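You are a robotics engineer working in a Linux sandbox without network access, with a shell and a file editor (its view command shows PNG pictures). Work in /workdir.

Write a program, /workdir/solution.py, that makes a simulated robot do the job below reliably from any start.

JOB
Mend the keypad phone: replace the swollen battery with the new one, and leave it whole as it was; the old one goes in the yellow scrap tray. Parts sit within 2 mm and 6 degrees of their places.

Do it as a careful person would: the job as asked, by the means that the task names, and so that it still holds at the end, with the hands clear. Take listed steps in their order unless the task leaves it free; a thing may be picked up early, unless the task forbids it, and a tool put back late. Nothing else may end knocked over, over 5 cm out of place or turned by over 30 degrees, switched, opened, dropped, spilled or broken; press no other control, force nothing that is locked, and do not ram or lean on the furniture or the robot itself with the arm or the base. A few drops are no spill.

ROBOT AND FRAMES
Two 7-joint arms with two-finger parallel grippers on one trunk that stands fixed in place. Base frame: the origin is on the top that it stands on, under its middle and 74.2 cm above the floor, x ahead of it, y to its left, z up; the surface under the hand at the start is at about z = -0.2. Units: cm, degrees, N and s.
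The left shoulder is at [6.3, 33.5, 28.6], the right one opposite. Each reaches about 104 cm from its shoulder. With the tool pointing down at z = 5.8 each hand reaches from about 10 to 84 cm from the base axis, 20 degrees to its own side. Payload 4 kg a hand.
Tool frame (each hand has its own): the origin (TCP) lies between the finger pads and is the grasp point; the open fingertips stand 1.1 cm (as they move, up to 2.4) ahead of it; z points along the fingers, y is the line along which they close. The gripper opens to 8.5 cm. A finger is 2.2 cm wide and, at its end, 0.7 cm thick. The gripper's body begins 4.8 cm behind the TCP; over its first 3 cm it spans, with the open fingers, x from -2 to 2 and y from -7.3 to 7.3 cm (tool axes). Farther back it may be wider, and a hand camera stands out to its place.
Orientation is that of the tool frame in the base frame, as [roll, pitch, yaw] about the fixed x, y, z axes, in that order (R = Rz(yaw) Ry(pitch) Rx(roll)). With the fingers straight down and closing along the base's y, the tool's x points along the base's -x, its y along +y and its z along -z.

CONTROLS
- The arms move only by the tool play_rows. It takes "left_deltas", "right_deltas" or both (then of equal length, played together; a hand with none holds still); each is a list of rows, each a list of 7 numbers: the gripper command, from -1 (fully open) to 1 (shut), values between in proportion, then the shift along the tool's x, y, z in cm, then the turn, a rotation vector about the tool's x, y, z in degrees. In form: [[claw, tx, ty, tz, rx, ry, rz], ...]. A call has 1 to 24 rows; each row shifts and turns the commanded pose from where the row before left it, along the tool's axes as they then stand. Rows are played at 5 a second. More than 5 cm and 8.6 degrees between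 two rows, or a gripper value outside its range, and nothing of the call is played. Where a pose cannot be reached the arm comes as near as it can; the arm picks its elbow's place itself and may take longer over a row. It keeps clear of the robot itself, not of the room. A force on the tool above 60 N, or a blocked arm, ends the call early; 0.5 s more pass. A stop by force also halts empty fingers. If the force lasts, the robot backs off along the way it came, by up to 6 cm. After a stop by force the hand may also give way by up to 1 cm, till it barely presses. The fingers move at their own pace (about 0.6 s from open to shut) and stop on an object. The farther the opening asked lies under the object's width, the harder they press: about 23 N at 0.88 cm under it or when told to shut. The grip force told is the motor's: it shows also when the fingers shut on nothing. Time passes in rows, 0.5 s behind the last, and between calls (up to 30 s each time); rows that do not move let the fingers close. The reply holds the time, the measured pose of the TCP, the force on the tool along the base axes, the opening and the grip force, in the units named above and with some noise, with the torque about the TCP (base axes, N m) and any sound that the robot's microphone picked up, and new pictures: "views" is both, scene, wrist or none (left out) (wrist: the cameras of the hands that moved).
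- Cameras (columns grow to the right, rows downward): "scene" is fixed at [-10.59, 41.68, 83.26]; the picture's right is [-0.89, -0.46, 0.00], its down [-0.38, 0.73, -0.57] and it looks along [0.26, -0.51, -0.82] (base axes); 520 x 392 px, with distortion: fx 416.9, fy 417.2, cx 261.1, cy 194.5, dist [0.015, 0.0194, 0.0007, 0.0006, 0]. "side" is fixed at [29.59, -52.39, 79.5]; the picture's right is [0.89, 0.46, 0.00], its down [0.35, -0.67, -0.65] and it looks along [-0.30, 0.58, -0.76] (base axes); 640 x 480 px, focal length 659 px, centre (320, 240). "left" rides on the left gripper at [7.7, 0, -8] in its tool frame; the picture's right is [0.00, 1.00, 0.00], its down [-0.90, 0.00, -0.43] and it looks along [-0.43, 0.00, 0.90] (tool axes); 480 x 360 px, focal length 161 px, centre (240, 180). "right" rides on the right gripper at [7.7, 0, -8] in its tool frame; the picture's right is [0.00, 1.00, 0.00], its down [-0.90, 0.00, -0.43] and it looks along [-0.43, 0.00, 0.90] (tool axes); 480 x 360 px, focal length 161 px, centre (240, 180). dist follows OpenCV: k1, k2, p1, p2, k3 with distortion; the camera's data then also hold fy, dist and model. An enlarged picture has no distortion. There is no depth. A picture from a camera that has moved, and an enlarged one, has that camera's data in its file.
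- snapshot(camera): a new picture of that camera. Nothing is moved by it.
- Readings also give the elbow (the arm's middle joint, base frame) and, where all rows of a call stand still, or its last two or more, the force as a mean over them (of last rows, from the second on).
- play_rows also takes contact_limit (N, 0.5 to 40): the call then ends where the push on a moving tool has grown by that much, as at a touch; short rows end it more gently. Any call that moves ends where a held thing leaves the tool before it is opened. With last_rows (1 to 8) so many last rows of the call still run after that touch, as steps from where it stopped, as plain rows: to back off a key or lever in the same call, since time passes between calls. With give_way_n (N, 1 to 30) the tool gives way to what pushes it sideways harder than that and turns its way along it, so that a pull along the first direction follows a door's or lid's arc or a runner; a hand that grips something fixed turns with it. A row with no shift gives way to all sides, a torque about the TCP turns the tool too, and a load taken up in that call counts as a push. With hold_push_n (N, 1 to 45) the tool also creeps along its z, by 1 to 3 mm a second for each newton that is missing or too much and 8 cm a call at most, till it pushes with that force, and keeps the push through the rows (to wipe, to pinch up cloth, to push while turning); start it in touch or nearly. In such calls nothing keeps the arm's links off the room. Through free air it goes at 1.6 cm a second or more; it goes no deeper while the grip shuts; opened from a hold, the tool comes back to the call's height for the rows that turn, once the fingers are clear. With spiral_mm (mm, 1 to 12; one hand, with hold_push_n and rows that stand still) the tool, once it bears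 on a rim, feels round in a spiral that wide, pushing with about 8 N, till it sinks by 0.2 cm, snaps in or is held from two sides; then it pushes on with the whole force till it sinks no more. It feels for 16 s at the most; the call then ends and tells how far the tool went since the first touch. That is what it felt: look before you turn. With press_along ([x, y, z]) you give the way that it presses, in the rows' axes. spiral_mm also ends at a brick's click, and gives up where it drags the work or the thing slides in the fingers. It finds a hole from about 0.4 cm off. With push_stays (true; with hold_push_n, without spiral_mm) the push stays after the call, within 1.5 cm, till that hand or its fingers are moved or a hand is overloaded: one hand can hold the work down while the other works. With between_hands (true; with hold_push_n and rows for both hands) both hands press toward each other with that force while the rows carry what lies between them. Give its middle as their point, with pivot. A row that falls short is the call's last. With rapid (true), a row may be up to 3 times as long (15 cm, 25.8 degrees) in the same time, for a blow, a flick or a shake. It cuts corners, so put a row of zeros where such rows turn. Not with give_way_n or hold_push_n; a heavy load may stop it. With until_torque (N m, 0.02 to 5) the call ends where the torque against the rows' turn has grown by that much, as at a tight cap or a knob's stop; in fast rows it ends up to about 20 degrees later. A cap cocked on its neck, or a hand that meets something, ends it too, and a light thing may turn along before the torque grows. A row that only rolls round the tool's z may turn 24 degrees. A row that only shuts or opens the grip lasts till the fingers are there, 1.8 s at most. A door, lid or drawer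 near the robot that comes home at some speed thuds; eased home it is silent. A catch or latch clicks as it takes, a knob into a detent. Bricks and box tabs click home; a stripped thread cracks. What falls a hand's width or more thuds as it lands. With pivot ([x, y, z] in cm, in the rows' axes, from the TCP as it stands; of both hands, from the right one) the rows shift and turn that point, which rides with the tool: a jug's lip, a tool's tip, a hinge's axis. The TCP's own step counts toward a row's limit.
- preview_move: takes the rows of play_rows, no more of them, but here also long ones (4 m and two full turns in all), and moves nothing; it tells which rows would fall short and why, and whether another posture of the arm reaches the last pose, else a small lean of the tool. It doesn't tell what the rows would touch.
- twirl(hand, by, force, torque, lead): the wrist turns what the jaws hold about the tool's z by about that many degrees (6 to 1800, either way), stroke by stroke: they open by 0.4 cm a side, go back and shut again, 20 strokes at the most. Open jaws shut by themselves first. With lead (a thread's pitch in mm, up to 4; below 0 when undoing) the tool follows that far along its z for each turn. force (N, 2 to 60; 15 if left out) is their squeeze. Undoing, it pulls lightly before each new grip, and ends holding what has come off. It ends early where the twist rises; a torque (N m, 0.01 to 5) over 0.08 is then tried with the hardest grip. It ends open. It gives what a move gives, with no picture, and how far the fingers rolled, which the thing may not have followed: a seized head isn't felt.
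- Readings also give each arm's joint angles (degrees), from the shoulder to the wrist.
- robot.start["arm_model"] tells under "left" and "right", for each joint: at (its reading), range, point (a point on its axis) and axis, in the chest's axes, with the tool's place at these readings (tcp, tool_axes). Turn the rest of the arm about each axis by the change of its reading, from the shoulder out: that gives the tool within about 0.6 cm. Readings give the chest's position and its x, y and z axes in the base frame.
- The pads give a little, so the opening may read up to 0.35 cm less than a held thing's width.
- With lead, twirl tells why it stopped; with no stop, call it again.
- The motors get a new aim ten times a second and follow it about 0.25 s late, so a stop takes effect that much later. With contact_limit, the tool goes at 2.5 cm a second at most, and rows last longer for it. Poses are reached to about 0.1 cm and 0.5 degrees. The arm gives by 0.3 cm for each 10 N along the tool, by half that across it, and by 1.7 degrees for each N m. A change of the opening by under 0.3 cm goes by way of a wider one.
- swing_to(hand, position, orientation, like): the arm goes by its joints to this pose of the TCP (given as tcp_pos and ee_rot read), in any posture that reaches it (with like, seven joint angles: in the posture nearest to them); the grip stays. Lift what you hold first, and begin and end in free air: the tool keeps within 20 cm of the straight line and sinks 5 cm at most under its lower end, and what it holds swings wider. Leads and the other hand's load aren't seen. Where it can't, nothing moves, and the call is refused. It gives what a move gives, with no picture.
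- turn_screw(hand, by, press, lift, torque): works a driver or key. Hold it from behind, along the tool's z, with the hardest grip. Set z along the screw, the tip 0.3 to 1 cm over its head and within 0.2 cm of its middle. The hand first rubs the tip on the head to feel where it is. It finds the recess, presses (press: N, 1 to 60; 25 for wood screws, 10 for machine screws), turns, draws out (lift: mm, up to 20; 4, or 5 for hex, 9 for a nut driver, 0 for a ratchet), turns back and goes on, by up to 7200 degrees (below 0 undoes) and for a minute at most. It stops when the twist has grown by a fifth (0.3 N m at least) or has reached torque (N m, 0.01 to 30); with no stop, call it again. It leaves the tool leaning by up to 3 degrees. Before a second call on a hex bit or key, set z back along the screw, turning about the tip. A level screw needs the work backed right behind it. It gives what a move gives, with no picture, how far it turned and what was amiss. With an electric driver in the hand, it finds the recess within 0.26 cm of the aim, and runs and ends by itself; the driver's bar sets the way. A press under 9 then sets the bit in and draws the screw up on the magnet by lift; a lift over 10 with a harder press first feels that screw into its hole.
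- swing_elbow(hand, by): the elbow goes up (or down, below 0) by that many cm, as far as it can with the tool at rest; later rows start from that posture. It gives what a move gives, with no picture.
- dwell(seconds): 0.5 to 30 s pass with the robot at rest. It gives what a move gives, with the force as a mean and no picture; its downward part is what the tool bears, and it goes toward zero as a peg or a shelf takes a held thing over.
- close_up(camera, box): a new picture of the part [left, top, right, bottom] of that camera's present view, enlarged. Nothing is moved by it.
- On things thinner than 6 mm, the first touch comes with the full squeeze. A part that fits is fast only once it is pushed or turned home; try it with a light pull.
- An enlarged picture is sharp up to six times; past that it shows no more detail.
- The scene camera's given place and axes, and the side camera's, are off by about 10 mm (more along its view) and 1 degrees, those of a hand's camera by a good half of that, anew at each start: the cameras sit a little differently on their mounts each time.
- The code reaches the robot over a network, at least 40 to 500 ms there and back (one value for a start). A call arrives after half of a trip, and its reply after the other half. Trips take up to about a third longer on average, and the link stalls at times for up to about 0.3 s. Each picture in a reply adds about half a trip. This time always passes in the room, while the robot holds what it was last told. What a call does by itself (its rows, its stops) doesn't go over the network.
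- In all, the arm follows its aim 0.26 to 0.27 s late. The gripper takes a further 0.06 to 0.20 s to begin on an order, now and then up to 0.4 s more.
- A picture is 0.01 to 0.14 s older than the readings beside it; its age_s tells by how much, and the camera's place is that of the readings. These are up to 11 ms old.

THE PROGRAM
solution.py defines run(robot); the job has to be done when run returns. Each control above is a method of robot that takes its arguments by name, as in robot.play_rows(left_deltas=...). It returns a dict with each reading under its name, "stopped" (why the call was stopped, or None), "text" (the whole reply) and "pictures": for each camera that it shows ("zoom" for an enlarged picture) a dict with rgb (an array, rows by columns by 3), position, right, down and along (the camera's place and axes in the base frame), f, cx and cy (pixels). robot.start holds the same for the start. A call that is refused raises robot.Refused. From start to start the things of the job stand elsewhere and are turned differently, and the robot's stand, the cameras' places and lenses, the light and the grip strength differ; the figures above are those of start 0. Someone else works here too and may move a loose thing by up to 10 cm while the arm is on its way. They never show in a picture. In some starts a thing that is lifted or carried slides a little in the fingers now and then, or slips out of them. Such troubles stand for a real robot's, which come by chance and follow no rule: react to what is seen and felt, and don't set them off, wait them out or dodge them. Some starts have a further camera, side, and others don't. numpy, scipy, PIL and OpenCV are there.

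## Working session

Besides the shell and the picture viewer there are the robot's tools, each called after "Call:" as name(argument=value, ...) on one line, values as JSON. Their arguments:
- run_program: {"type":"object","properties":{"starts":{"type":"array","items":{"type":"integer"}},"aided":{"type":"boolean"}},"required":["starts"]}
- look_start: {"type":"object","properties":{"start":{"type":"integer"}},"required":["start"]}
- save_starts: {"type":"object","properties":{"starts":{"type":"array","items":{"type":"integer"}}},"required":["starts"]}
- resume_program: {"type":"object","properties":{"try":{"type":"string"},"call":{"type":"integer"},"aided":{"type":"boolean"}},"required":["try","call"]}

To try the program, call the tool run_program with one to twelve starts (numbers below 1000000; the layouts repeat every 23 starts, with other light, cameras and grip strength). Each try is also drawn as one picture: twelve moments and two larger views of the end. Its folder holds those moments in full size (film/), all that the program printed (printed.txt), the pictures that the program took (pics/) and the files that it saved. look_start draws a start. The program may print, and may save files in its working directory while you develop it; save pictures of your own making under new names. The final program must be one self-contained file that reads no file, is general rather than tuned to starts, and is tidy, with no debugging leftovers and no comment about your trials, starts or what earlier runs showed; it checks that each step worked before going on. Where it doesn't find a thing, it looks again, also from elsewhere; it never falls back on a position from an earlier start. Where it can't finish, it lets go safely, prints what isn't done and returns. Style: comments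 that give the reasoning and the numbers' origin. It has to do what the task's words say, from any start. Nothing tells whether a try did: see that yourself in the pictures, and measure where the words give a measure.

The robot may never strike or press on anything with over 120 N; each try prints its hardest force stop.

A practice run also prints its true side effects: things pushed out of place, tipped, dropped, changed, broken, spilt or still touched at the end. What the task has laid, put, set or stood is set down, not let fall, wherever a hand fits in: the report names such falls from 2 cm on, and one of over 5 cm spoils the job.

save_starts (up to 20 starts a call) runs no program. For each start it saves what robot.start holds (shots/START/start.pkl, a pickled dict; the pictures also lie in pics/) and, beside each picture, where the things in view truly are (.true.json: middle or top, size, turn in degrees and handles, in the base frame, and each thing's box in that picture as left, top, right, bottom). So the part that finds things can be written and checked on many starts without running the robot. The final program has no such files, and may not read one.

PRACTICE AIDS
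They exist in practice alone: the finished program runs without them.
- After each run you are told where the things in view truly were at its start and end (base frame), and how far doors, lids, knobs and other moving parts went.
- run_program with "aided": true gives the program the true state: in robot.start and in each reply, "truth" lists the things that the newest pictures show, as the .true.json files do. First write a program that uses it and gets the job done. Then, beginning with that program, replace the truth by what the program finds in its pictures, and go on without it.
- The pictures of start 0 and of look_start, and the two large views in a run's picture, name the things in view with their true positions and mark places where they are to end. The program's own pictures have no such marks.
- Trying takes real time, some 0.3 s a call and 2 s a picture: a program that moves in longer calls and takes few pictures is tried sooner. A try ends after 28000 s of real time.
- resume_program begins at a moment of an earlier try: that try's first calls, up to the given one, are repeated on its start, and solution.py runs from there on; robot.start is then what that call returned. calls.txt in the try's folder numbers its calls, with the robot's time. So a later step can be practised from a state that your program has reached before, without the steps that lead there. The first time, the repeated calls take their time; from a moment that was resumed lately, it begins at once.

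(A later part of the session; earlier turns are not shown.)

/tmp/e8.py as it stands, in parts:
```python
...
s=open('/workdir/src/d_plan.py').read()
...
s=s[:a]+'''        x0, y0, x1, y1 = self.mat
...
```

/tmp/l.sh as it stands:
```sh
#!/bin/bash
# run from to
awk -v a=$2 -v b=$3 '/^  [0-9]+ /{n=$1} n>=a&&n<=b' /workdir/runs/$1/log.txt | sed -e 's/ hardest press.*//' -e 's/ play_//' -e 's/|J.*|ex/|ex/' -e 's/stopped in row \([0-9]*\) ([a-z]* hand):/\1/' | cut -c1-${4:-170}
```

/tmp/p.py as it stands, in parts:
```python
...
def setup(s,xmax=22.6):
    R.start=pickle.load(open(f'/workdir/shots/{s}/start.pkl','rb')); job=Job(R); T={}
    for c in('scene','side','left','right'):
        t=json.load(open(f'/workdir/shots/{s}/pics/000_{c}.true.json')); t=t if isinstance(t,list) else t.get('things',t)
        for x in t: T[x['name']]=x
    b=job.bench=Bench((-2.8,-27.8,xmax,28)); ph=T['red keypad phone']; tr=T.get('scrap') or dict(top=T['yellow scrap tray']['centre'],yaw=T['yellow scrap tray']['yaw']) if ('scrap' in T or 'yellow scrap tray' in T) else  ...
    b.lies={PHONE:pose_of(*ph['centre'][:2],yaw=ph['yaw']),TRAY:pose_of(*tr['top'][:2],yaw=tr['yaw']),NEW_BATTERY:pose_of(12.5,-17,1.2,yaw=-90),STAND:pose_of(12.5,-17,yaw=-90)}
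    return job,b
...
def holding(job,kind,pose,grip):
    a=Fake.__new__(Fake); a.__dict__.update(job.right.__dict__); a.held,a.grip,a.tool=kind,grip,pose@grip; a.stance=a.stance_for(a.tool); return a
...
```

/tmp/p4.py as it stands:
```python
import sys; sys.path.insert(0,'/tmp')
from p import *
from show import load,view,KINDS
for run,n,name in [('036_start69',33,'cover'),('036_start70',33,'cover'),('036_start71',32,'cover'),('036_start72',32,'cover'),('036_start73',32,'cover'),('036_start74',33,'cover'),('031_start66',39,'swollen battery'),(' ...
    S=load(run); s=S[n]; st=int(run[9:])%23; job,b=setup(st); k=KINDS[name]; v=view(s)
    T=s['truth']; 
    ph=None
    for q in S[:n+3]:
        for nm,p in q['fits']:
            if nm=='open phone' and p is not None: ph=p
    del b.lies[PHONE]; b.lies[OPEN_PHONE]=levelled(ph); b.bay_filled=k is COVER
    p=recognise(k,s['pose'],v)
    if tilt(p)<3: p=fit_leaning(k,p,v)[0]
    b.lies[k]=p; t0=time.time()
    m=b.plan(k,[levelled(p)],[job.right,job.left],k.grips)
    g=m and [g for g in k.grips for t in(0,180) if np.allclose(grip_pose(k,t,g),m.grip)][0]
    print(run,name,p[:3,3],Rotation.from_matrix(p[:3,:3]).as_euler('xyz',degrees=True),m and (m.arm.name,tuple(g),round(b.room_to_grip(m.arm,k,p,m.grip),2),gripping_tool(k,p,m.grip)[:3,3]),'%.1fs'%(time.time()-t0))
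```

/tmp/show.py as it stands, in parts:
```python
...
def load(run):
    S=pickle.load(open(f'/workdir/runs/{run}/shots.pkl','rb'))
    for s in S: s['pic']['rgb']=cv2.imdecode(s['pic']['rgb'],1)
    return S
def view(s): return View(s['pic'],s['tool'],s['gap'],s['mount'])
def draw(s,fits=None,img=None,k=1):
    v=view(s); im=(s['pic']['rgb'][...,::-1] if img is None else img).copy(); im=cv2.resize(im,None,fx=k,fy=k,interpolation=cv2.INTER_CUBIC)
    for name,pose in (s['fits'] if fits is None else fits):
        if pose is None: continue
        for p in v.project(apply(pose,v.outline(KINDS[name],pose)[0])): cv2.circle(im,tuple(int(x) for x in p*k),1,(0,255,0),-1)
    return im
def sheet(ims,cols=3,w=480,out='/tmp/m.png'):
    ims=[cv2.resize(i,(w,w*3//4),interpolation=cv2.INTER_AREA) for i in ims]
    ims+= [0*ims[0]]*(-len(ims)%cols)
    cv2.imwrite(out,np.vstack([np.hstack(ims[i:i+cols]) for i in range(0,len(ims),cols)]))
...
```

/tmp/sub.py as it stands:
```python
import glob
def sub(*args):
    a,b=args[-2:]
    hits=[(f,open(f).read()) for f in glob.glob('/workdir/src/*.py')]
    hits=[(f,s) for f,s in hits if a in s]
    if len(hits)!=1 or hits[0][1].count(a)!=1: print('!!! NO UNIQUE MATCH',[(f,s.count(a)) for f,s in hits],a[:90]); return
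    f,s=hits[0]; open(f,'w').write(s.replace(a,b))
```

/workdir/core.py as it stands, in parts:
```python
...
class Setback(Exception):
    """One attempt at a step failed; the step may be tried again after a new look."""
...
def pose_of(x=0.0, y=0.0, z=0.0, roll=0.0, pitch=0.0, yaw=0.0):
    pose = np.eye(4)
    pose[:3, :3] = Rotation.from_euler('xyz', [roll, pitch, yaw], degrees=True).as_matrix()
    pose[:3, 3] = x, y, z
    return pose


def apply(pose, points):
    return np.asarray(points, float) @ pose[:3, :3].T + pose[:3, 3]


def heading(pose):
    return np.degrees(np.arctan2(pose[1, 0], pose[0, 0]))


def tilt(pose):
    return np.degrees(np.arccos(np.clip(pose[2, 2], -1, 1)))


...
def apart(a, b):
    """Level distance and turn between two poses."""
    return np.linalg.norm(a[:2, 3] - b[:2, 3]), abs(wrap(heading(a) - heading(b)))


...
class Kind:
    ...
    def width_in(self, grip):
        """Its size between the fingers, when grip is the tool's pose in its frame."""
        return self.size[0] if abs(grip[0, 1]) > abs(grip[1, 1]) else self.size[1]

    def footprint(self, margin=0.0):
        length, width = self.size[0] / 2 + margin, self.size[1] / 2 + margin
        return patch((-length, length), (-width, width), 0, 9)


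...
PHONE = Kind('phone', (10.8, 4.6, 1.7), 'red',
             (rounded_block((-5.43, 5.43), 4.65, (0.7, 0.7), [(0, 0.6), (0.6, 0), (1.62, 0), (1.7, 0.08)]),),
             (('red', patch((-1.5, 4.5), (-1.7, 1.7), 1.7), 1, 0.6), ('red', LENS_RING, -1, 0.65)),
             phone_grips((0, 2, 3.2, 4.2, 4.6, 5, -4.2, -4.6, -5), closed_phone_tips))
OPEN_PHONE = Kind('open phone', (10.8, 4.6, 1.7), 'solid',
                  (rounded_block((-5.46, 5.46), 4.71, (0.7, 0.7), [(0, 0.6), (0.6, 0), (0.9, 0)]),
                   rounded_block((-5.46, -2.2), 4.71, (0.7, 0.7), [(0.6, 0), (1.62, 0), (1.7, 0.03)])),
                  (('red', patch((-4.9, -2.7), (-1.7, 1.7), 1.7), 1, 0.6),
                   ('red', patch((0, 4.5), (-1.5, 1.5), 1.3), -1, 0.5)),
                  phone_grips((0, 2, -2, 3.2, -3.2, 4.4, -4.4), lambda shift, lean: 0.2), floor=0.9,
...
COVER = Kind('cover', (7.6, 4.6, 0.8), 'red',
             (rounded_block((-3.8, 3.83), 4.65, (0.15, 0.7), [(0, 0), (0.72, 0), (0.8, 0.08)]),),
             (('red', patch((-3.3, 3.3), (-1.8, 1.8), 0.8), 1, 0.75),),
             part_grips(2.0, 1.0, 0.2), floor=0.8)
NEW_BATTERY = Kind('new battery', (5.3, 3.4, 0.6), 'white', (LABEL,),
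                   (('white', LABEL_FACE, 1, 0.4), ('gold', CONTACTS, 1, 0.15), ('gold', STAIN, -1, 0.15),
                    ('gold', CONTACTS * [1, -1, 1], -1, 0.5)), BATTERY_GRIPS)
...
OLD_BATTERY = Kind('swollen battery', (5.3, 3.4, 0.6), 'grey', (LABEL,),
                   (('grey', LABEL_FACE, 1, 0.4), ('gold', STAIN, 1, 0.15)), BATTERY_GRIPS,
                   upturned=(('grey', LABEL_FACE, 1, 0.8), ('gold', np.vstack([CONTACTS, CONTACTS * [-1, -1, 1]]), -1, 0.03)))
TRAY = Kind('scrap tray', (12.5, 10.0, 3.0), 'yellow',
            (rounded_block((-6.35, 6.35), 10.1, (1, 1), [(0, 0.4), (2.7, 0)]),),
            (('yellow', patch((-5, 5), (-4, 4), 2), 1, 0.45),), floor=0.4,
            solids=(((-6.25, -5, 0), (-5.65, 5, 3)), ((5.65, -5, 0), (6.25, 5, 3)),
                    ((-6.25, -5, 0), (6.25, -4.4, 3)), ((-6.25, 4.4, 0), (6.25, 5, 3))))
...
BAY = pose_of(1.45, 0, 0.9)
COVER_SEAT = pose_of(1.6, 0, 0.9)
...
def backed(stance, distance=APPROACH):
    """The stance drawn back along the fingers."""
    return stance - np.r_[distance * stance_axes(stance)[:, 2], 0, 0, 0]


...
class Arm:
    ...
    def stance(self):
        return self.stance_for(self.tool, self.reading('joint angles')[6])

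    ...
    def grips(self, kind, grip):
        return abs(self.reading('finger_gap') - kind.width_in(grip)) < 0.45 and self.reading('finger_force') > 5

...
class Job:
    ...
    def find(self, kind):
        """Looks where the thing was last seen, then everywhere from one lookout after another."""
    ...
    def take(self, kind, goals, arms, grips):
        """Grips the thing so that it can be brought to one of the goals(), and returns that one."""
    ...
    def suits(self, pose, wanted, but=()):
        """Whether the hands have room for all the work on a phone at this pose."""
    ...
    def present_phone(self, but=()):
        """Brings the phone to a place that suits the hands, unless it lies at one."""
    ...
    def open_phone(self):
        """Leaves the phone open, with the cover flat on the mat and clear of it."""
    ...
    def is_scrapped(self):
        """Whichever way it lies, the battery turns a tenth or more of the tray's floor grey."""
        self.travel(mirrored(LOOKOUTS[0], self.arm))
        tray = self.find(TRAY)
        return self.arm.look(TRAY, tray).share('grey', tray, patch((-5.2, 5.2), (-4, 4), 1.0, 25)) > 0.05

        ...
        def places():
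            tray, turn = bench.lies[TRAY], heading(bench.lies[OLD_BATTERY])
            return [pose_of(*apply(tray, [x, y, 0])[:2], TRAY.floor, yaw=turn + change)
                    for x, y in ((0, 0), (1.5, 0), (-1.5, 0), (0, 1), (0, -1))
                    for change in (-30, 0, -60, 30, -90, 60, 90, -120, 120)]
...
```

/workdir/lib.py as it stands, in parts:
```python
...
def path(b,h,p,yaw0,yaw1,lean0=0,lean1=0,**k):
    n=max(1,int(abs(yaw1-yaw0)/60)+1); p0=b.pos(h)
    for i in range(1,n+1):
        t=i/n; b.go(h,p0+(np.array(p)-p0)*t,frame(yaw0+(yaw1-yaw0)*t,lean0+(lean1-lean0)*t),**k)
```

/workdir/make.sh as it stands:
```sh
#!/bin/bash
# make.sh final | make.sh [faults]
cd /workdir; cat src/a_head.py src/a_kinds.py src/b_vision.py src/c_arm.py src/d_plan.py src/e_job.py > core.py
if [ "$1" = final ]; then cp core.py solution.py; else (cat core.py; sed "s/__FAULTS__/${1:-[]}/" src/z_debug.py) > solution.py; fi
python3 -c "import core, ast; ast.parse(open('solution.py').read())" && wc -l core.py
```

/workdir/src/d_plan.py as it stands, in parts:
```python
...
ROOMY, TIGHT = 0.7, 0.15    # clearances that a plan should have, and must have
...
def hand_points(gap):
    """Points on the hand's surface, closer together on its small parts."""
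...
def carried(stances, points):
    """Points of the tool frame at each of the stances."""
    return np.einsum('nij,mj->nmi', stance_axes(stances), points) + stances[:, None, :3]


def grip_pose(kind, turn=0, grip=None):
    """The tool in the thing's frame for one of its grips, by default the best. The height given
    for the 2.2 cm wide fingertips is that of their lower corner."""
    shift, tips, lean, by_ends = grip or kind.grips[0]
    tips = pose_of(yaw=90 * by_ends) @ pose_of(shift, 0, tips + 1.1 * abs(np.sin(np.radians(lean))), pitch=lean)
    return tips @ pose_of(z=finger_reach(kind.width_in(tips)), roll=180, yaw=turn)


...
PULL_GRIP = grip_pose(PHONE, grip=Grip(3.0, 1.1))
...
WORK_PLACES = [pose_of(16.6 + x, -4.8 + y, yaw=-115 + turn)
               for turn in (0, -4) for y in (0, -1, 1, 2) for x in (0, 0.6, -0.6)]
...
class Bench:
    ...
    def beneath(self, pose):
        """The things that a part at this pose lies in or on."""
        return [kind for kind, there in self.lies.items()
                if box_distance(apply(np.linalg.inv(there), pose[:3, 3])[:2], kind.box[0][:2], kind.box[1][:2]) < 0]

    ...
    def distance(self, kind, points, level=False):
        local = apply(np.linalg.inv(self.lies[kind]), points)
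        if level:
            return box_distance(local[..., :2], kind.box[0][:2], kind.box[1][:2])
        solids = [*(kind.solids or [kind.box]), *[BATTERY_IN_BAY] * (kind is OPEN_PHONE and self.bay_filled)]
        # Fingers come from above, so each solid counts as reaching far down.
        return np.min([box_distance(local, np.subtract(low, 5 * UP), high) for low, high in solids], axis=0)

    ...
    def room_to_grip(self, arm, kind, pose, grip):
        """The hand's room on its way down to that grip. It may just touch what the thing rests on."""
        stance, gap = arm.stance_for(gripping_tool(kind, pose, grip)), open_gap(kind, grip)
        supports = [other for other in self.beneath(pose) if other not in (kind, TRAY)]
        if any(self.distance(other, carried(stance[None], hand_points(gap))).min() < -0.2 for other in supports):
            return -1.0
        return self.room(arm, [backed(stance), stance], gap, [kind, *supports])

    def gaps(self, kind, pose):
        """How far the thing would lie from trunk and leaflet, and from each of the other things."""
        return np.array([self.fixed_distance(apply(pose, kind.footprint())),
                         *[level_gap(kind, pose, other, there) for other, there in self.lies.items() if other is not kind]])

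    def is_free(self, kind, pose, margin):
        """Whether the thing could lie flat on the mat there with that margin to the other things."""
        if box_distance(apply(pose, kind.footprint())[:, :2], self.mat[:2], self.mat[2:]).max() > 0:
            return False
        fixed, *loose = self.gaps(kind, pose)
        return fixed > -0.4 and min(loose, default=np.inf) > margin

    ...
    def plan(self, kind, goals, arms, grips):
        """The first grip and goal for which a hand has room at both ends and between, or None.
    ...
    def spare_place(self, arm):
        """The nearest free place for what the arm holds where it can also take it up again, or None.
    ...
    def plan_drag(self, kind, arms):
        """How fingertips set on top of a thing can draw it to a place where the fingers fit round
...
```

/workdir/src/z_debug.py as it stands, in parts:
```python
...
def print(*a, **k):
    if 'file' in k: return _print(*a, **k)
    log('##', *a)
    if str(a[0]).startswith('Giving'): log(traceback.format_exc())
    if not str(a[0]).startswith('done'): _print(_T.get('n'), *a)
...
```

```bash
cd /workdir; /tmp/l.sh 040_start85 112 200 170 | grep -v "LOOK\|tray\|new batt\|cover\|FIT open\| 2[56]\.[0-9]* | " | head -64
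```

```text
  112 208s r 15.87 -5.95 4.55 | 180.0 0.0 -115.2 |F -0.1 |g 4.52 0.0 |ex 17 
  113 210s r 15.61 -5.97 3.4 | 180.0 0.0 -115.8 |F 0.0 |g 4.52 0.1 |ex 16 
  114 211s r 15.91 -5.89 3.3 | 180.0 0.0 -115.3 |F 0.5 |g 4.52 0.0 |ex 17 
  115 212s r 15.91 -5.89 3.31 | 180.0 0.0 -115.3 |F 1.3 |g 3.39 32.7 |ex 17 
  116 214s r 15.92 -5.93 4.69 | 180.0 0.0 -115.3 |F 0.4 |g 2.4 0.0 |ex 17 4 the held thing left the tool
## the swollen battery slipped out of the fingers
  117 215s r 15.92 -5.93 4.69 | 180.0 0.0 -115.3 |F -0.4 |g 4.33 0.0 |ex 17 
  118 217s r 15.89 -5.95 10.8 | 180.0 0.0 -115.3 |F 0.1 |g 4.33 0.1 |ex 15 
    SEE open phone (15.75 -4.18 0.08 | 0.0 -0.0 -118.7) TRUE (15.8 -4.3 0.0 | tilt 0 yaw -119.0) match 1.00 signs [0.96 0.28]
    SEE swollen battery (15.06 -5.49 0.91 | 0.0 0.0 -118.8) TRUE (15.1 -5.6 0.9 | tilt 0 yaw -119.0) match 1.00 signs [0.81 0.99]
    FIT swollen battery (15.06 -5.49 0.90 | 0.0 0.0 -118.8) from (15.06 -5.49 0.90 | 0.0 0.0 -118.8) TRUE (15.1 -5.6 0.9 | tilt 0 yaw -119.0) match 1.00 shows 0.41
    IS_SCRAPPED False 0.4s
    SEE swollen battery (15.03 -5.47 0.90 | 0.0 0.0 -118.8) TRUE (15.1 -5.6 0.9 | tilt 0 yaw -119.0) match 1.00 signs [0.81 0.98]
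    FIT swollen battery (15.03 -5.47 0.90 | 0.0 0.0 -118.8) from (15.03 -5.47 0.90 | 0.0 0.0 -118.8) TRUE (15.1 -5.6 0.9 | tilt 0 yaw -119.0) match 1.00 shows 0.41
    PLAN ('right', '(-2.10 0.00 2.48 | 180.0 0.0 0.0)', '(13.51 13.51 0.40 | 0.0 0.0 -178.8)') 0.2s
  130 228s r 15.7 -3.5 9.3 | 179.8 0.0 -118.4 |F 0.2 |g 4.52 0.0 |ex 16 
    SEE swollen battery (15.06 -5.47 0.95 | -0.0 0.0 -118.6) TRUE (15.1 -5.6 0.9 | tilt 0 yaw -119.0) match 1.00 signs [0.78 0.98]
    FIT swollen battery (15.07 -5.46 0.90 | -0.0 0.0 -118.6) from (15.06 -5.47 0.90 | 0.0 0.0 -118.6) TRUE (15.1 -5.6 0.9 | tilt 0 yaw -119.0) match 1.00 shows 0.38
  132 231s r 16.38 -3.71 4.58 | 179.8 0.0 -118.9 |F 0.1 |g 4.52 0.0 |ex 18 
  133 232s r 16.13 -3.56 4.6 | -179.7 -0.2 -118.5 |F -0.8 |g 4.52 0.0 |ex 17 
  134 235s r 15.91 -3.71 3.32 | 180.0 -0.1 -118.7 |F -0.2 |g 4.52 0.0 |ex 17 
  135 235s r 15.98 -3.67 3.32 | 180.0 -0.1 -118.7 |F 0.2 |g 4.52 0.0 |ex 17 
  136 237s r 16.04 -3.56 3.79 | -179.9 0.1 -118.7 |F 11.3 |g 2.44 1.4 |ex 17 
## the fingers closed to 2.44 cm, not on the swollen battery
  137 238s r 16.03 -3.57 3.81 | -180.0 -0.1 -118.7 |F -0.5 |g 4.32 0.2 |ex 17 
  138 240s r 15.96 -3.71 9.48 | -179.9 0.1 -118.7 |F 0.2 |g 4.32 0.0 |ex 16 
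    SEE open phone (15.79 -4.10 0.09 | 0.0 -0.0 -120.0) TRUE (15.9 -4.2 0.0 | tilt 0 yaw -120.0) match 1.00 signs [0.96 0.28]
    SEE swollen battery (15.05 -5.45 0.91 | 0.0 0.0 -120.1) TRUE (15.1 -5.6 0.9 | tilt 0 yaw -120.0) match 1.00 signs [0.81 0.99]
    FIT swollen battery (15.06 -5.45 0.90 | 0.0 0.0 -120.1) from (15.05 -5.45 0.90 | 0.0 0.0 -120.1) TRUE (15.1 -5.6 0.9 | tilt 0 yaw -120.0) match 1.00 shows 0.41
    IS_SCRAPPED False 0.6s
    SEE swollen battery (15.07 -5.45 0.92 | 0.0 0.0 -120.2) TRUE (15.1 -5.6 0.9 | tilt 0 yaw -120.0) match 1.00 signs [0.81 0.99]
    FIT swollen battery (15.07 -5.45 0.90 | 0.0 0.0 -120.2) from (15.07 -5.45 0.90 | 0.0 0.0 -120.2) TRUE (15.1 -5.6 0.9 | tilt 0 yaw -120.0) match 1.00 shows 0.41
    PLAN ('right', '(0.00 0.00 2.18 | 180.0 0.0 90.0)', '(13.54 13.51 0.40 | 0.0 0.0 -120.2)') 0.2s
  150 254s r 15.37 -5.01 10.73 | 179.8 0.1 -6.9 |F 0.7 |g 6.39 0.1 |ex 8 
  151 255s r 15.15 -5.4 8.75 | 179.6 -0.3 -30.5 |F -0.8 |g 6.39 0.2 |ex 7 
    SEE swollen battery (15.01 -5.55 0.84 | -0.0 0.0 -119.9) TRUE (15.1 -5.6 0.9 | tilt 0 yaw -120.0) match 1.00 signs [0.74 0.97]
    FIT swollen battery (15.03 -5.56 0.90 | -0.0 0.0 -119.9) from (15.01 -5.55 0.90 | 0.0 0.0 -119.9) TRUE (15.1 -5.6 0.9 | tilt 0 yaw -120.0) match 1.00 shows 0.34
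  153 258s r 15.0 -5.61 4.39 | -179.8 0.0 -29.9 |F 0.1 |g 6.39 0.1 |ex 9 
  154 261s r 15.13 -5.5 3.29 | -179.6 0.0 -29.8 |F 1.5 |g 6.39 0.0 |ex 10 9 touch
  155 262s r 15.05 -5.4 3.51 | -179.7 0.0 -29.8 |F 0.1 |g 6.39 0.1 |ex 10 
  156 263s r 15.06 -5.37 3.62 | -179.6 0.0 -29.8 |F 3.4 |g 4.31 1.0 |ex 10 
## the fingers closed to 4.31 cm, not on the swollen battery
  157 264s r 15.05 -5.39 3.5 | -179.8 0.1 -29.8 |F 0.1 |g 6.26 0.0 |ex 10 
  158 266s r 15.09 -5.55 9.51 | -179.8 0.2 -29.8 |F -0.3 |g 6.26 0.1 |ex 7 
  159 272s r 16.76 -2.28 24.15 | -179.7 0.0 156.9 |F -0.1 |g 6.26 0.0 |ex 9 
    SEE open phone (16.00 -3.72 0.08 | 0.0 -0.0 -119.9) TRUE (16.1 -3.9 0.0 | tilt 0 yaw -120.0) match 1.00 signs [0.96 0.28]
    SEE swollen battery (15.27 -5.01 0.89 | 0.0 0.0 -119.9) TRUE (15.4 -5.2 0.9 | tilt 0 yaw -120.0) match 1.00 signs [0.81 0.99]
    FIT swollen battery (15.27 -5.01 0.90 | 0.0 0.0 -119.9) from (15.27 -5.01 0.90 | 0.0 0.0 -119.9) TRUE (15.4 -5.2 0.9 | tilt 0 yaw -120.0) match 1.00 shows 0.41
    IS_SCRAPPED False 0.6s
    SEE swollen battery (15.28 -5.04 0.90 | 0.0 0.0 -119.9) TRUE (15.4 -5.2 0.9 | tilt 0 yaw -120.0) match 1.00 signs [0.81 0.99]
    FIT swollen battery (15.28 -5.04 0.90 | 0.0 0.0 -119.9) from (15.28 -5.04 0.90 | 0.0 0.0 -119.9) TRUE (15.4 -5.2 0.9 | tilt 0 yaw -120.0) match 1.00 shows 0.41
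    PLAN ('right', '(-1.40 0.00 2.48 | 180.0 0.0 0.0)', '(13.56 13.49 0.40 | 0.0 0.0 -179.9)') 0.2s
  171 281s r 16.06 -3.86 9.4 | -179.9 0.1 -120.0 |F 0.3 |g 4.5 0.1 |ex 16 
    SEE swollen battery (15.26 -5.04 0.92 | -0.0 0.0 -119.7) TRUE (15.4 -5.2 0.9 | tilt 0 yaw -120.0) match 1.00 signs [0.79 0.98]
    FIT swollen battery (15.26 -5.03 0.90 | -0.0 0.0 -119.7) from (15.26 -5.04 0.90 | 0.0 0.0 -119.7) TRUE (15.4 -5.2 0.9 | tilt 0 yaw -120.0) match 1.00 shows 0.39
  173 284s r 15.88 -3.97 4.56 | -179.9 0.1 -120.0 |F 0.7 |g 4.5 0.1 |ex 17 
  174 285s r 15.95 -3.82 4.61 | 179.9 -0.3 -119.5 |F 0.3 |g 4.56 0.0 |ex 17 
  175 287s r 16.02 -3.72 3.28 | 179.8 -0.1 -119.6 |F 0.7 |g 4.52 0.0 |ex 18 
  176 288s r 15.87 -3.73 3.4 | 180.0 0.4 -120.1 |F -0.2 |g 4.53 0.1 |ex 17 
  177 290s r 15.87 -3.61 3.83 | -179.8 0.3 -120.0 |F 10.7 |g 2.24 2.2 |ex 17 
## the fingers closed to 2.24 cm, not on the swollen battery
  178 291s r 15.86 -3.59 3.86 | -179.9 0.2 -120.0 |F 1.2 |g 4.12 0.1 |ex 17 
  179 293s r 15.89 -3.71 9.43 | -179.9 0.2 -120.0 |F 0.1 |g 4.12 0.0 |ex 16 
    SEE open phone (15.86 -3.62 0.09 | 0.0 -0.0 -120.6) TRUE (15.9 -3.7 0.0 | tilt 0 yaw -121.0) match 1.00 signs [0.96 0.27]
```

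```bash
cd /workdir; /tmp/l.sh 040_start94 160 245 170 | grep  "SEE cover\|FIT cover\|##\|SPARE\|LOWER\|PLAN"; python3 /tmp/show.py 040_start85 $(python3 - <<'EOF'
import sys; sys.path.insert(0,'/tmp')
from show import *
S=load('040_start85'); print(*[n for n,s in enumerate(S) if s['kind']=='swollen battery' and s['call']>116 and s['tool'][2,3]<11][:6])
EOF
)
```

```text
## done: put the new battery in
    SEE cover (2.69 16.29 -0.42 | 3.5 2.4 -115.9) TRUE (2.7 16.1 0.0 | tilt 0 yaw -115.0) match 0.98 signs [1.]
    SEE cover (2.70 16.27 -0.38 | 3.5 2.5 -115.9) TRUE (2.7 16.1 0.0 | tilt 0 yaw -115.0) match 0.98 signs [1.]
    PLAN ('right', '(0.00 0.00 2.37 | 180.0 0.0 0.0)', '(16.01 -6.31 0.90 | 0.0 -0.0 -115.5)') 0.3s
    PLAN ('right', '(0.00 0.00 2.37 | 180.0 0.0 0.0)', '(16.01 -6.31 0.90 | 0.0 -0.0 -115.5)') 0.3s
    SEE cover (2.80 16.22 -0.26 | 3.2 2.5 -115.7) TRUE (2.7 16.1 0.0 | tilt 0 yaw -115.0) match 0.91 signs [1.]
## the cover did not lie flat
    SPARE_PLACE (2.75 16.00 0.00 | 0.0 0.0 -115.7) 0.1s
    LOWER 0.040000000000000036 0.0s
    SEE cover (2.57 16.19 -0.43 | 3.5 2.0 -116.3) TRUE (2.7 15.9 0.0 | tilt 0 yaw -116.0) match 0.97 signs [1.]
    SEE cover (2.56 16.19 -0.44 | 3.6 2.1 -116.3) TRUE (2.7 15.9 0.0 | tilt 0 yaw -116.0) match 0.98 signs [1.]
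    PLAN ('right', '(0.00 0.00 2.37 | 180.0 0.0 0.0)', '(15.94 -6.31 0.90 | 0.0 -0.0 -115.5)') 0.2s
    PLAN ('right', '(0.00 0.00 2.37 | 180.0 0.0 0.0)', '(15.94 -6.31 0.90 | 0.0 -0.0 -115.5)') 0.2s
    SEE cover (2.75 16.08 -0.29 | 3.3 2.4 -116.2) TRUE (2.7 15.9 0.0 | tilt 0 yaw -116.0) match 0.87 signs [1.]
## the cover did not lie flat
    SPARE_PLACE (2.75 16.00 0.00 | 0.0 0.0 -116.2) 0.1s
    LOWER 0.1499999999999999 0.0s
    SEE cover (2.45 16.19 -0.41 | 3.6 2.1 -116.9) TRUE (2.6 15.9 0.0 | tilt 0 yaw -116.0) match 0.97 signs [1.]
    SEE cover (2.45 16.19 -0.41 | 3.6 2.1 -116.9) TRUE (2.6 15.9 0.0 | tilt 0 yaw -116.0) match 0.97 signs [1.]
    PLAN ('right', '(0.00 0.00 2.37 | 180.0 0.0 0.0)', '(15.90 -6.29 0.90 | 0.0 -0.0 -115.5)') 0.3s
    PLAN ('right', '(0.00 0.00 2.37 | 180.0 0.0 0.0)', '(15.90 -6.29 0.90 | 0.0 -0.0 -115.5)') 0.2s
    SEE cover (2.67 16.05 -0.27 | 3.3 2.3 -116.7) TRUE (2.6 15.9 0.0 | tilt 0 yaw -116.0) match 0.90 signs [1.]
## the fingers closed to 3.65 cm, not on the cover
    SEE cover None TRUE (2.5 23.8 0.0 | tilt 0 yaw -130.0) 
    SEE cover (2.39 24.04 -0.19 | 1.5 0.8 -130.2) TRUE (2.5 23.8 0.0 | tilt 0 yaw -130.0) match 0.98 signs [1.]
    SEE cover (2.38 24.05 -0.21 | 1.5 1.1 -130.3) TRUE (2.5 23.8 0.0 | tilt 0 yaw -130.0) match 0.97 signs [1.]
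    PLAN None 0.0s
    PLAN None 0.0s
    FIT cover (2.37 23.90 -0.01 | 0.2 0.3 -129.7) from (2.38 24.05 -0.21 | 1.5 1.1 -130.3) TRUE (2.5 23.8 0.0 | tilt 0 yaw -130.0) match 0.98 shows 0.25
    PLAN ('right', '(3.00 0.00 2.37 | 180.0 0.0 0.0)', '(2.37 23.90 -0.01 | 0.0 0.0 -129.7)') 0.5s
    SEE cover (2.48 23.84 0.02 | 0.0 0.0 -129.9) TRUE (2.5 23.8 0.0 | tilt 0 yaw -130.0) match 1.00 signs [1.]
    FIT cover (2.49 23.85 0.00 | 0.0 0.0 -129.9) from (2.48 23.84 0.00 | 0.0 0.0 -129.9) TRUE (2.5 23.8 0.0 | tilt 0 yaw -130.0) match 1.00 shows 0.25
```

View /tmp/m.png

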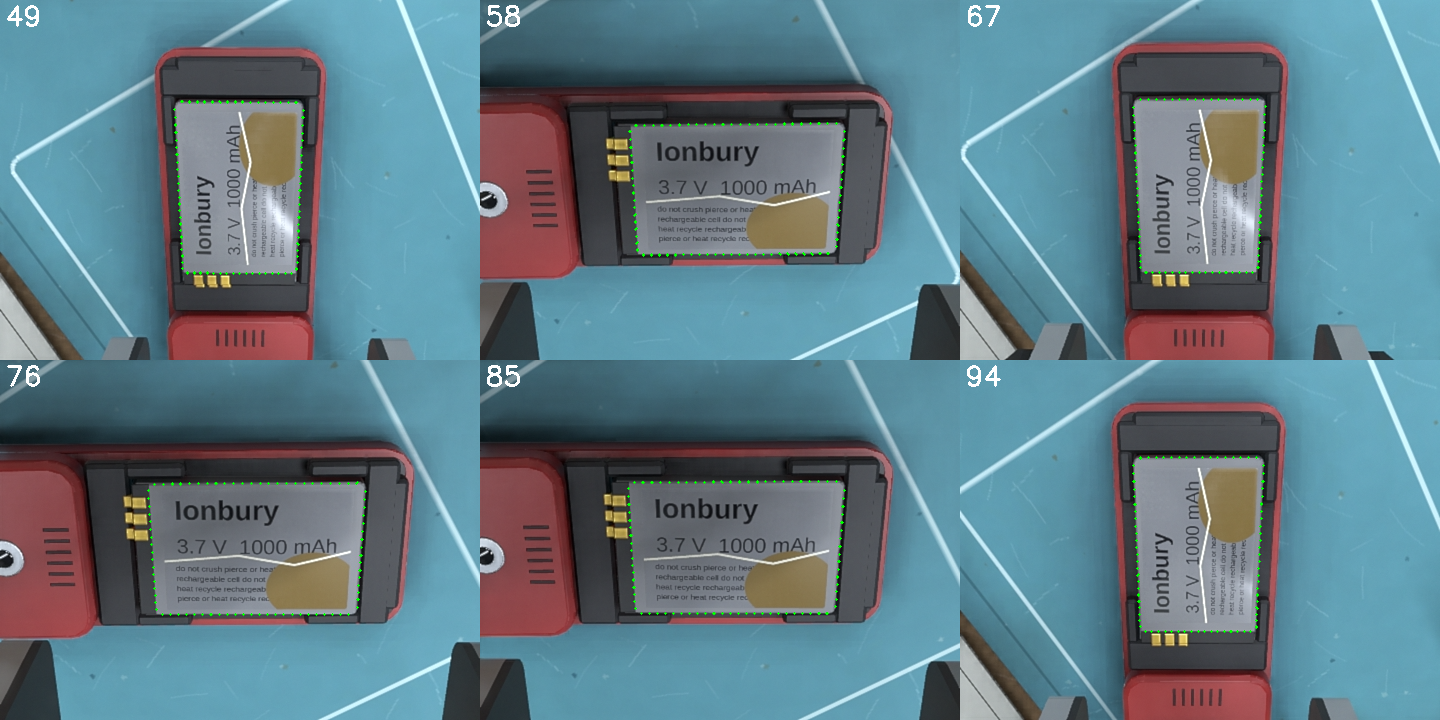

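```bash
cd /workdir; python3 - <<'EOF'
import sys; sys.path.insert(0,'/tmp')
from show import *
S=load('040_start94'); ns=[n for n,s in enumerate(S) if s['kind']=='cover' and 160<s['call']<177]
print(ns); ims=[]
for n in ns[-2:]:
    s=S[n]; v=view(s); ims+= [draw(s), cv2.cvtColor((v.colours['red']*255).astype(np.uint8),cv2.COLOR_GRAY2BGR)]
sheet(ims,cols=2,w=520)
EOF
```

```text
[60, 61, 62]
```

View /tmp/m.png

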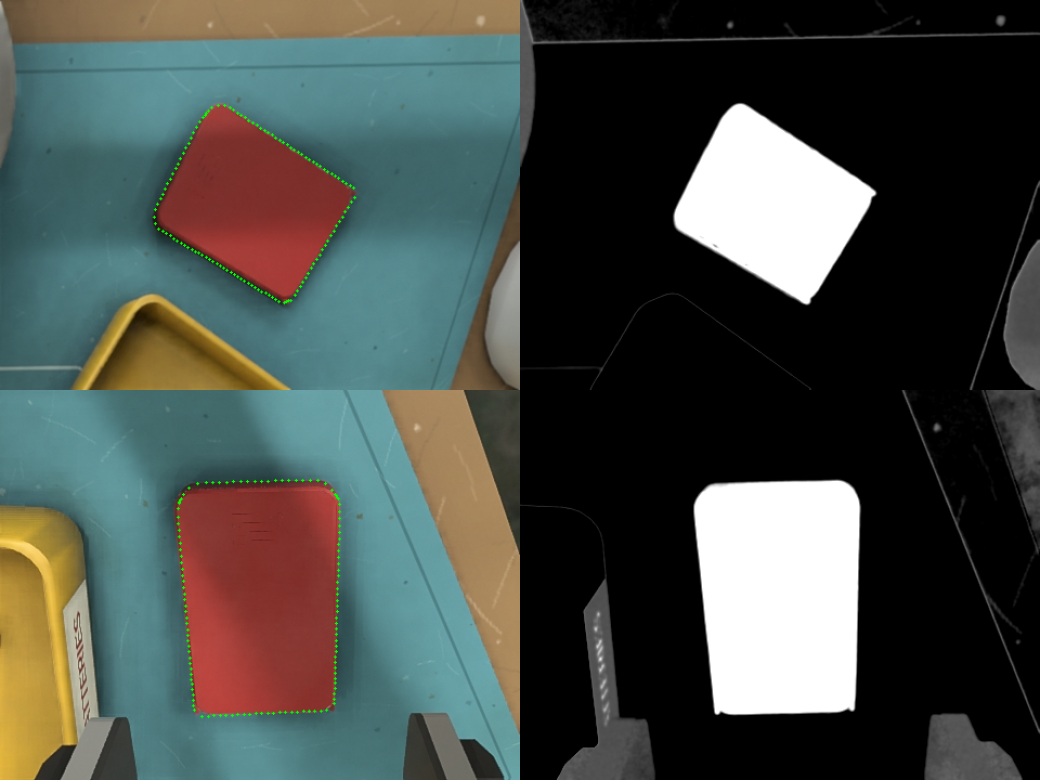

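```bash
cd /workdir; cat > /tmp/e9.py <<'EOF'
import sys; sys.path.insert(0,'/tmp')
from sub import sub
sub('''                  solids=(((-5.4, -2.3, 0), (5.4, 2.3, 0.9)), ((-5.4, -2.3, 0), (-2.2, 2.3, 1.7))))''',
'''                  # The body, the lens end, and the bay's walls with their finger gap.
                  solids=(((-5.4, -2.3, 0), (5.4, 2.3, 0.9)), ((-5.4, -2.3, 0), (-2.2, 2.3, 1.7)),
                          ((-2.2, -2.1, 0), (0, 2.1, 1.3)), ((2.9, -2.1, 0), (5.2, 2.1, 1.3))))''')
sub('''        supports = [other for other in self.beneath(pose) if other not in (kind, TRAY)]
        if any(self.distance(other, carried(stance[None], hand_points(gap))).min() < -0.2 for other in supports):
            return -1.0
        return self.room(arm, [backed(stance), stance], gap, [kind, *supports])
''','''        supports = [other for other in self.beneath(pose) if other is not TRAY]
        room = self.room(arm, [backed(stance), stance], gap, [kind, *supports])
        if room < -0.2:
            return room
        closing = carried(stance[None], np.vstack([hand_points(gap), hand_points(kind.width_in(grip))]))
        return -1.0 if any(self.distance(other, closing).min() < -0.15 for other in self.lies if other is not kind) else room
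''')
sub("    if kind.is_part and tilt(guess) > 4:","    if kind.is_part and tilt(guess) > FLAT:")
sub('''STEADY = (0.2, 0.2, 0.1, 1, 1, 1)
''','''STEADY = (0.2, 0.2, 0.1, 1, 1, 1)
FLAT = 6.0    # the tilt that one view may find in a thing that lies flat
''')
sub('''        rests = abs(pose[2, 3] - floor) < 0.02 * np.linalg.norm(pose[:3, 3] - view.camera[:3, 3]) and tilt(pose) < 1
        if rests or self.arm.calibrated and not kind.is_part:
''','''        doubt = 0.02 * np.linalg.norm(pose[:3, 3] - view.camera[:3, 3])
        rests = tilt(pose) < FLAT and -doubt < pose[2, 3] - floor < (doubt if tilt(pose) < 1 else 0.1)
        if rests or self.arm.calibrated and not kind.is_part:
''')
sub("or tilt(self.bench.lies[NEW_BATTERY]) > 6:","or tilt(self.bench.lies[NEW_BATTERY]) > FLAT:")
sub('''        phone = self.open_phone()
        if not self.is_scrapped():
            bench.lies.setdefault(OLD_BATTERY, phone @ BAY)
            bench.bay_filled = False
            self.find(OLD_BATTERY)
            place = self.take(OLD_BATTERY, places, [self.right, self.left], OLD_BATTERY.grips)
''','''
        def find_battery():
            bench.lies.setdefault(OLD_BATTERY, bench.lies[OPEN_PHONE] @ BAY)
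            bench.bay_filled = False
            return self.find(OLD_BATTERY)
        self.open_phone()
        if not self.is_scrapped():
            arms = [self.right, self.left]
            if (apart(find_battery(), bench.lies[OPEN_PHONE] @ BAY)[0] < 0.3
                    and bench.plan(OLD_BATTERY, places(), arms, OLD_BATTERY.grips) is None):
                del bench.lies[OLD_BATTERY]    # it rides along in the bay
                self.present_phone()
                find_battery()
            place = self.take(OLD_BATTERY, places, arms, OLD_BATTERY.grips)
''')
sub("                return lies[OPEN_PHONE]\n","                return\n")
EOF
python3 /tmp/e9.py; ./make.sh; python3 /tmp/p4.py; cat > /tmp/p6.py <<'EOF'
import sys; sys.path.insert(0,'/tmp')
from p import *
job,b=setup(16); del b.lies[PHONE]; b.bay_filled=False
for ph in [(16.6,-4.8,-115),(15.75,-4.18,-118.7),(16,-3.7,-120),(12,-3,-100),(19,3,-80)]:
    b.lies[OPEN_PHONE]=pose_of(*ph[:2],yaw=ph[2]); p=b.lies[OLD_BATTERY]=b.lies[OPEN_PHONE]@BAY
    print(ph,[[round(float(max(b.room_to_grip(a,OLD_BATTERY,p,grip_pose(OLD_BATTERY,t,g)) for t in (0,180))),1) for g in OLD_BATTERY.grips] for a in (job.right,job.left)])
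EOF
python3 /tmp/p6.py
```

```text
1544 core.py
036_start69 cover [17.   2.   0.8] [  23.1    0.7 -126.5] ('right', (-1.0, 0.2, 0.0, True), np.float64(0.86), array([16.1,  2.6,  2. ])) 0.1s
036_start70 cover [16.5 -1.8  1.3] [  12.6   -2.9 -114.7] ('right', (1.0, 0.2, 0.0, True), np.float64(2.75), array([17.3, -2.2,  2.9])) 0.1s
036_start71 cover [19.3 11.7  1. ] [ -43.8    1.3 -111.6] None 0.9s
036_start72 cover [16.7  0.8  0.9] [  25.     1.2 -126.6] ('right', (-1.0, 0.2, 0.0, True), np.float64(0.98), array([15.8,  1.5,  2. ])) 0.2s
036_start73 cover [15.2 -1.5  1. ] [  25.4    0.8 -121.7] ('right', (0, 0.2, 0.0, True), np.float64(0.43), array([15. , -1.4,  2.5])) 0.3s
036_start74 cover [16.8  2.2  0.8] [  24.5    0.4 -123.3] ('right', (-1.0, 0.2, 0.0, True), np.float64(1.11), array([15.8,  2.8,  2. ])) 0.2s
031_start66 swollen battery [16.1 -3.7  1.4] [  -1.3    8.7 -116.3] ('right', (0, 0.15, 0.0, False), np.float64(0.76), array([16. , -3.8,  3.9])) 0.1s
031_start66 swollen battery [16.2 -3.7  1.4] [  -2.6    9.1 -116.1] ('right', (0, 0.15, 0.0, False), np.float64(0.85), array([16.1, -3.8,  3.8])) 0.0s
036_start69 new battery [ 13.4 -13.2   0.8] [   1.5  -11.6 -102.8] ('left', (0, 0.15, 0.0, False), np.float64(2.29), array([ 13.4, -13.1,   3.3])) 0.1s
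036_start74 new battery [ 13.1 -14.2   1. ] [  1.4 -14.9 -95.1] ('left', (0, 0.15, 0.0, False), np.float64(2.71), array([ 13.1, -14.1,   3.5])) 0.1s
(16.6, -4.8, -115) [[1.3, -1.0, -1.0, -1.0, -1.0, -1.0, -1.0, -1.0, -1.0, -1.0], [1.3, -1.0, -1.0, -1.0, -1.0, -1.0, -1.0, -1.0, -1.0, -1.0]]
(15.75, -4.18, -118.7) [[0.2, -1.0, -1.0, -1.0, -1.0, -1.0, -1.0, -1.0, -1.0, -1.0], [0.2, -1.0, -1.0, -1.0, -1.0, -1.0, -1.0, -1.0, -1.0, -1.0]]
(16, -3.7, -120) [[0.1, -1.0, -1.0, -1.0, -1.0, -1.0, -1.0, -1.0, -1.0, -1.0], [0.1, -1.0, -1.0, -1.0, -1.0, -1.0, -1.0, -1.0, -1.0, -1.0]]
(12, -3, -100) [[-1.2, -1.0, -1.7, -0.5, -1.0, -1.0, -1.0, -1.7, -1.0, -1.0], [-1.2, -1.0, -1.7, -0.5, -1.0, -1.0, -1.0, -1.7, -1.0, -1.0]]
(19, 3, -80) [[1.0, -1.0, -1.0, -1.0, -1.0, -1.0, -1.0, -1.0, -1.0, -1.0], [1.0, -1.0, -1.0, -1.0, -1.0, -1.0, -1.0, -1.0, -1.0, -1.0]]
```

```bash
cd /workdir; cat > /tmp/e10.py <<'EOF'
import sys; sys.path.insert(0,'/tmp')
from sub import sub
sub("> 1 and lies[COVER][2, 3] < 0.7:","> 1 and lies[COVER][2, 3] < 0.25:")
sub("        raise Setback('the cover still lies on the phone')","        raise Setback('the cover is still in the way')")
EOF
python3 /tmp/e10.py; ./make.sh; cat > /tmp/p7.py <<'EOF'
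import sys; sys.path.insert(0,'/tmp')
from p import *
import collections
what=sys.argv[1]; rng=np.random.default_rng(int(sys.argv[2])); N=int(sys.argv[3]); cnt=collections.Counter()
for i in range(N):
    s=int(rng.integers(23)); job,b=setup(s); arms=[job.right,job.left]
    if what!='phone':
        b.lies[OPEN_PHONE]=WORK_PLACES[0]; del b.lies[PHONE]; job.phone=OPEN_PHONE
        if s in (2,11,16): b.lies[COVER]=pose_of(2.7,16.2,yaw=-115) if s!=11 else pose_of(.2,19.2,yaw=-85)
        else: b.lies[COVER]=b.spare_place(holding(job,COVER,WORK_PLACES[0]@COVER_SEAT,np.linalg.inv(COVER_SEAT)@PULL_GRIP))
    kind={'phone':PHONE,'open':OPEN_PHONE,'cover':COVER,'new':NEW_BATTERY}[what]; p0=b.lies[kind]
    for _ in range(200):
        a=rng.uniform(0,2*np.pi); r=rng.uniform(5,10); p=pose_of(p0[0,3]+r*np.cos(a),p0[1,3]+r*np.sin(a),yaw=heading(p0)+rng.uniform(-20,20))
        if b.gaps(kind,p)[1:].min()>0.5 and apply(p,kind.footprint())[:,0].max()<23.4: break
    b.lies[kind]=p; t0=time.time()
    if what in('phone','open'):
        if job.suits(p,TIGHT): r='suits'
        else:
            free=[q for q in WORK_PLACES if b.is_free(kind,q,1.0)]; goals=list(itertools.islice((q for q in free if job.suits(q,ROOMY)),2))
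            r='direct' if b.plan(kind,goals,arms,kind.grips) else None
    else: r='direct' if b.plan(kind,[WORK_PLACES[0]@(BAY if what=='new' else COVER_SEAT)],arms,kind.grips[:1]) else None
    if r is None: r='aside' if b.plan(kind,[p],arms,kind.grips) else 'drag' if b.plan_drag(kind,arms) else 'NONE'
    cnt[r]+=1
    if r in('drag','NONE'): print(what,s,p[:2,3],round(heading(p)),r,'fixed %.1f'%b.gaps(kind,p)[0],'%.0fs'%(time.time()-t0),flush=True)
print(what,dict(cnt))
EOF
( (python3 /tmp/p7.py cover 0 40; python3 /tmp/p7.py new 0 30) > /tmp/o0 &  (python3 /tmp/p7.py phone 0 30; python3 /tmp/p7.py open 0 20) > /tmp/o1; wait); cat /tmp/o0 /tmp/o1
```

```text
1544 core.py
cover 19 [11.6  0.2] -117 NONE fixed 2.3 4s
cover 14 [8.4 0.4] -97 drag fixed 0.2 6s
cover 21 [12.6  1.1] -122 drag fixed 2.9 1s
cover 16 [ 4. 25.] -128 drag fixed -1.3 1s
cover 13 [8.8 2.4] 151 NONE fixed -0.9 2s
cover 9 [14.6  4.3] -170 NONE fixed 3.4 2s
cover 21 [12.6  1.9] -112 drag fixed 3.3 1s
cover {'NONE': 3, 'drag': 4, 'aside': 21, 'direct': 12}
new 19 [ 16.2 -25.8] -86 NONE fixed 4.0 3s
new 1 [  5.2 -23.8] -72 drag fixed 1.1 1s
new 9 [ 10.2 -26.4] -105 NONE fixed -0.3 4s
new 12 [ 11.2 -26.6] -71 NONE fixed 0.4 2s
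new 0 [ 15.6 -26.1] -99 NONE fixed 3.5 2s
new 13 [  4.6 -22.9] -107 drag fixed 1.9 3s
new 13 [ 13.5 -26.5] -105 NONE fixed 1.5 3s
new {'NONE': 5, 'aside': 13, 'direct': 10, 'drag': 2}
phone 13 [ 7.  -2.7] -114 NONE fixed -0.6 31s
phone 19 [9.3 0.7] -127 drag fixed -1.1 10s
phone 0 [ 2.5 -3.1] -127 NONE fixed -4.2 16s
phone 10 [3.9 2.2] -56 NONE fixed -3.6 15s
phone 9 [5.1 1.2] -147 NONE fixed -5.3 31s
phone 4 [20.2 -3.2] -83 drag fixed -0.2 7s
phone {'direct': 23, 'NONE': 4, 'drag': 2, 'aside': 1}
open 13 [ 9.1 -6. ] -131 drag fixed 2.7 10s
open 22 [ 20.6 -10.7] -96 NONE fixed -0.4 7s
open {'direct': 18, 'drag': 1, 'NONE': 1}
```

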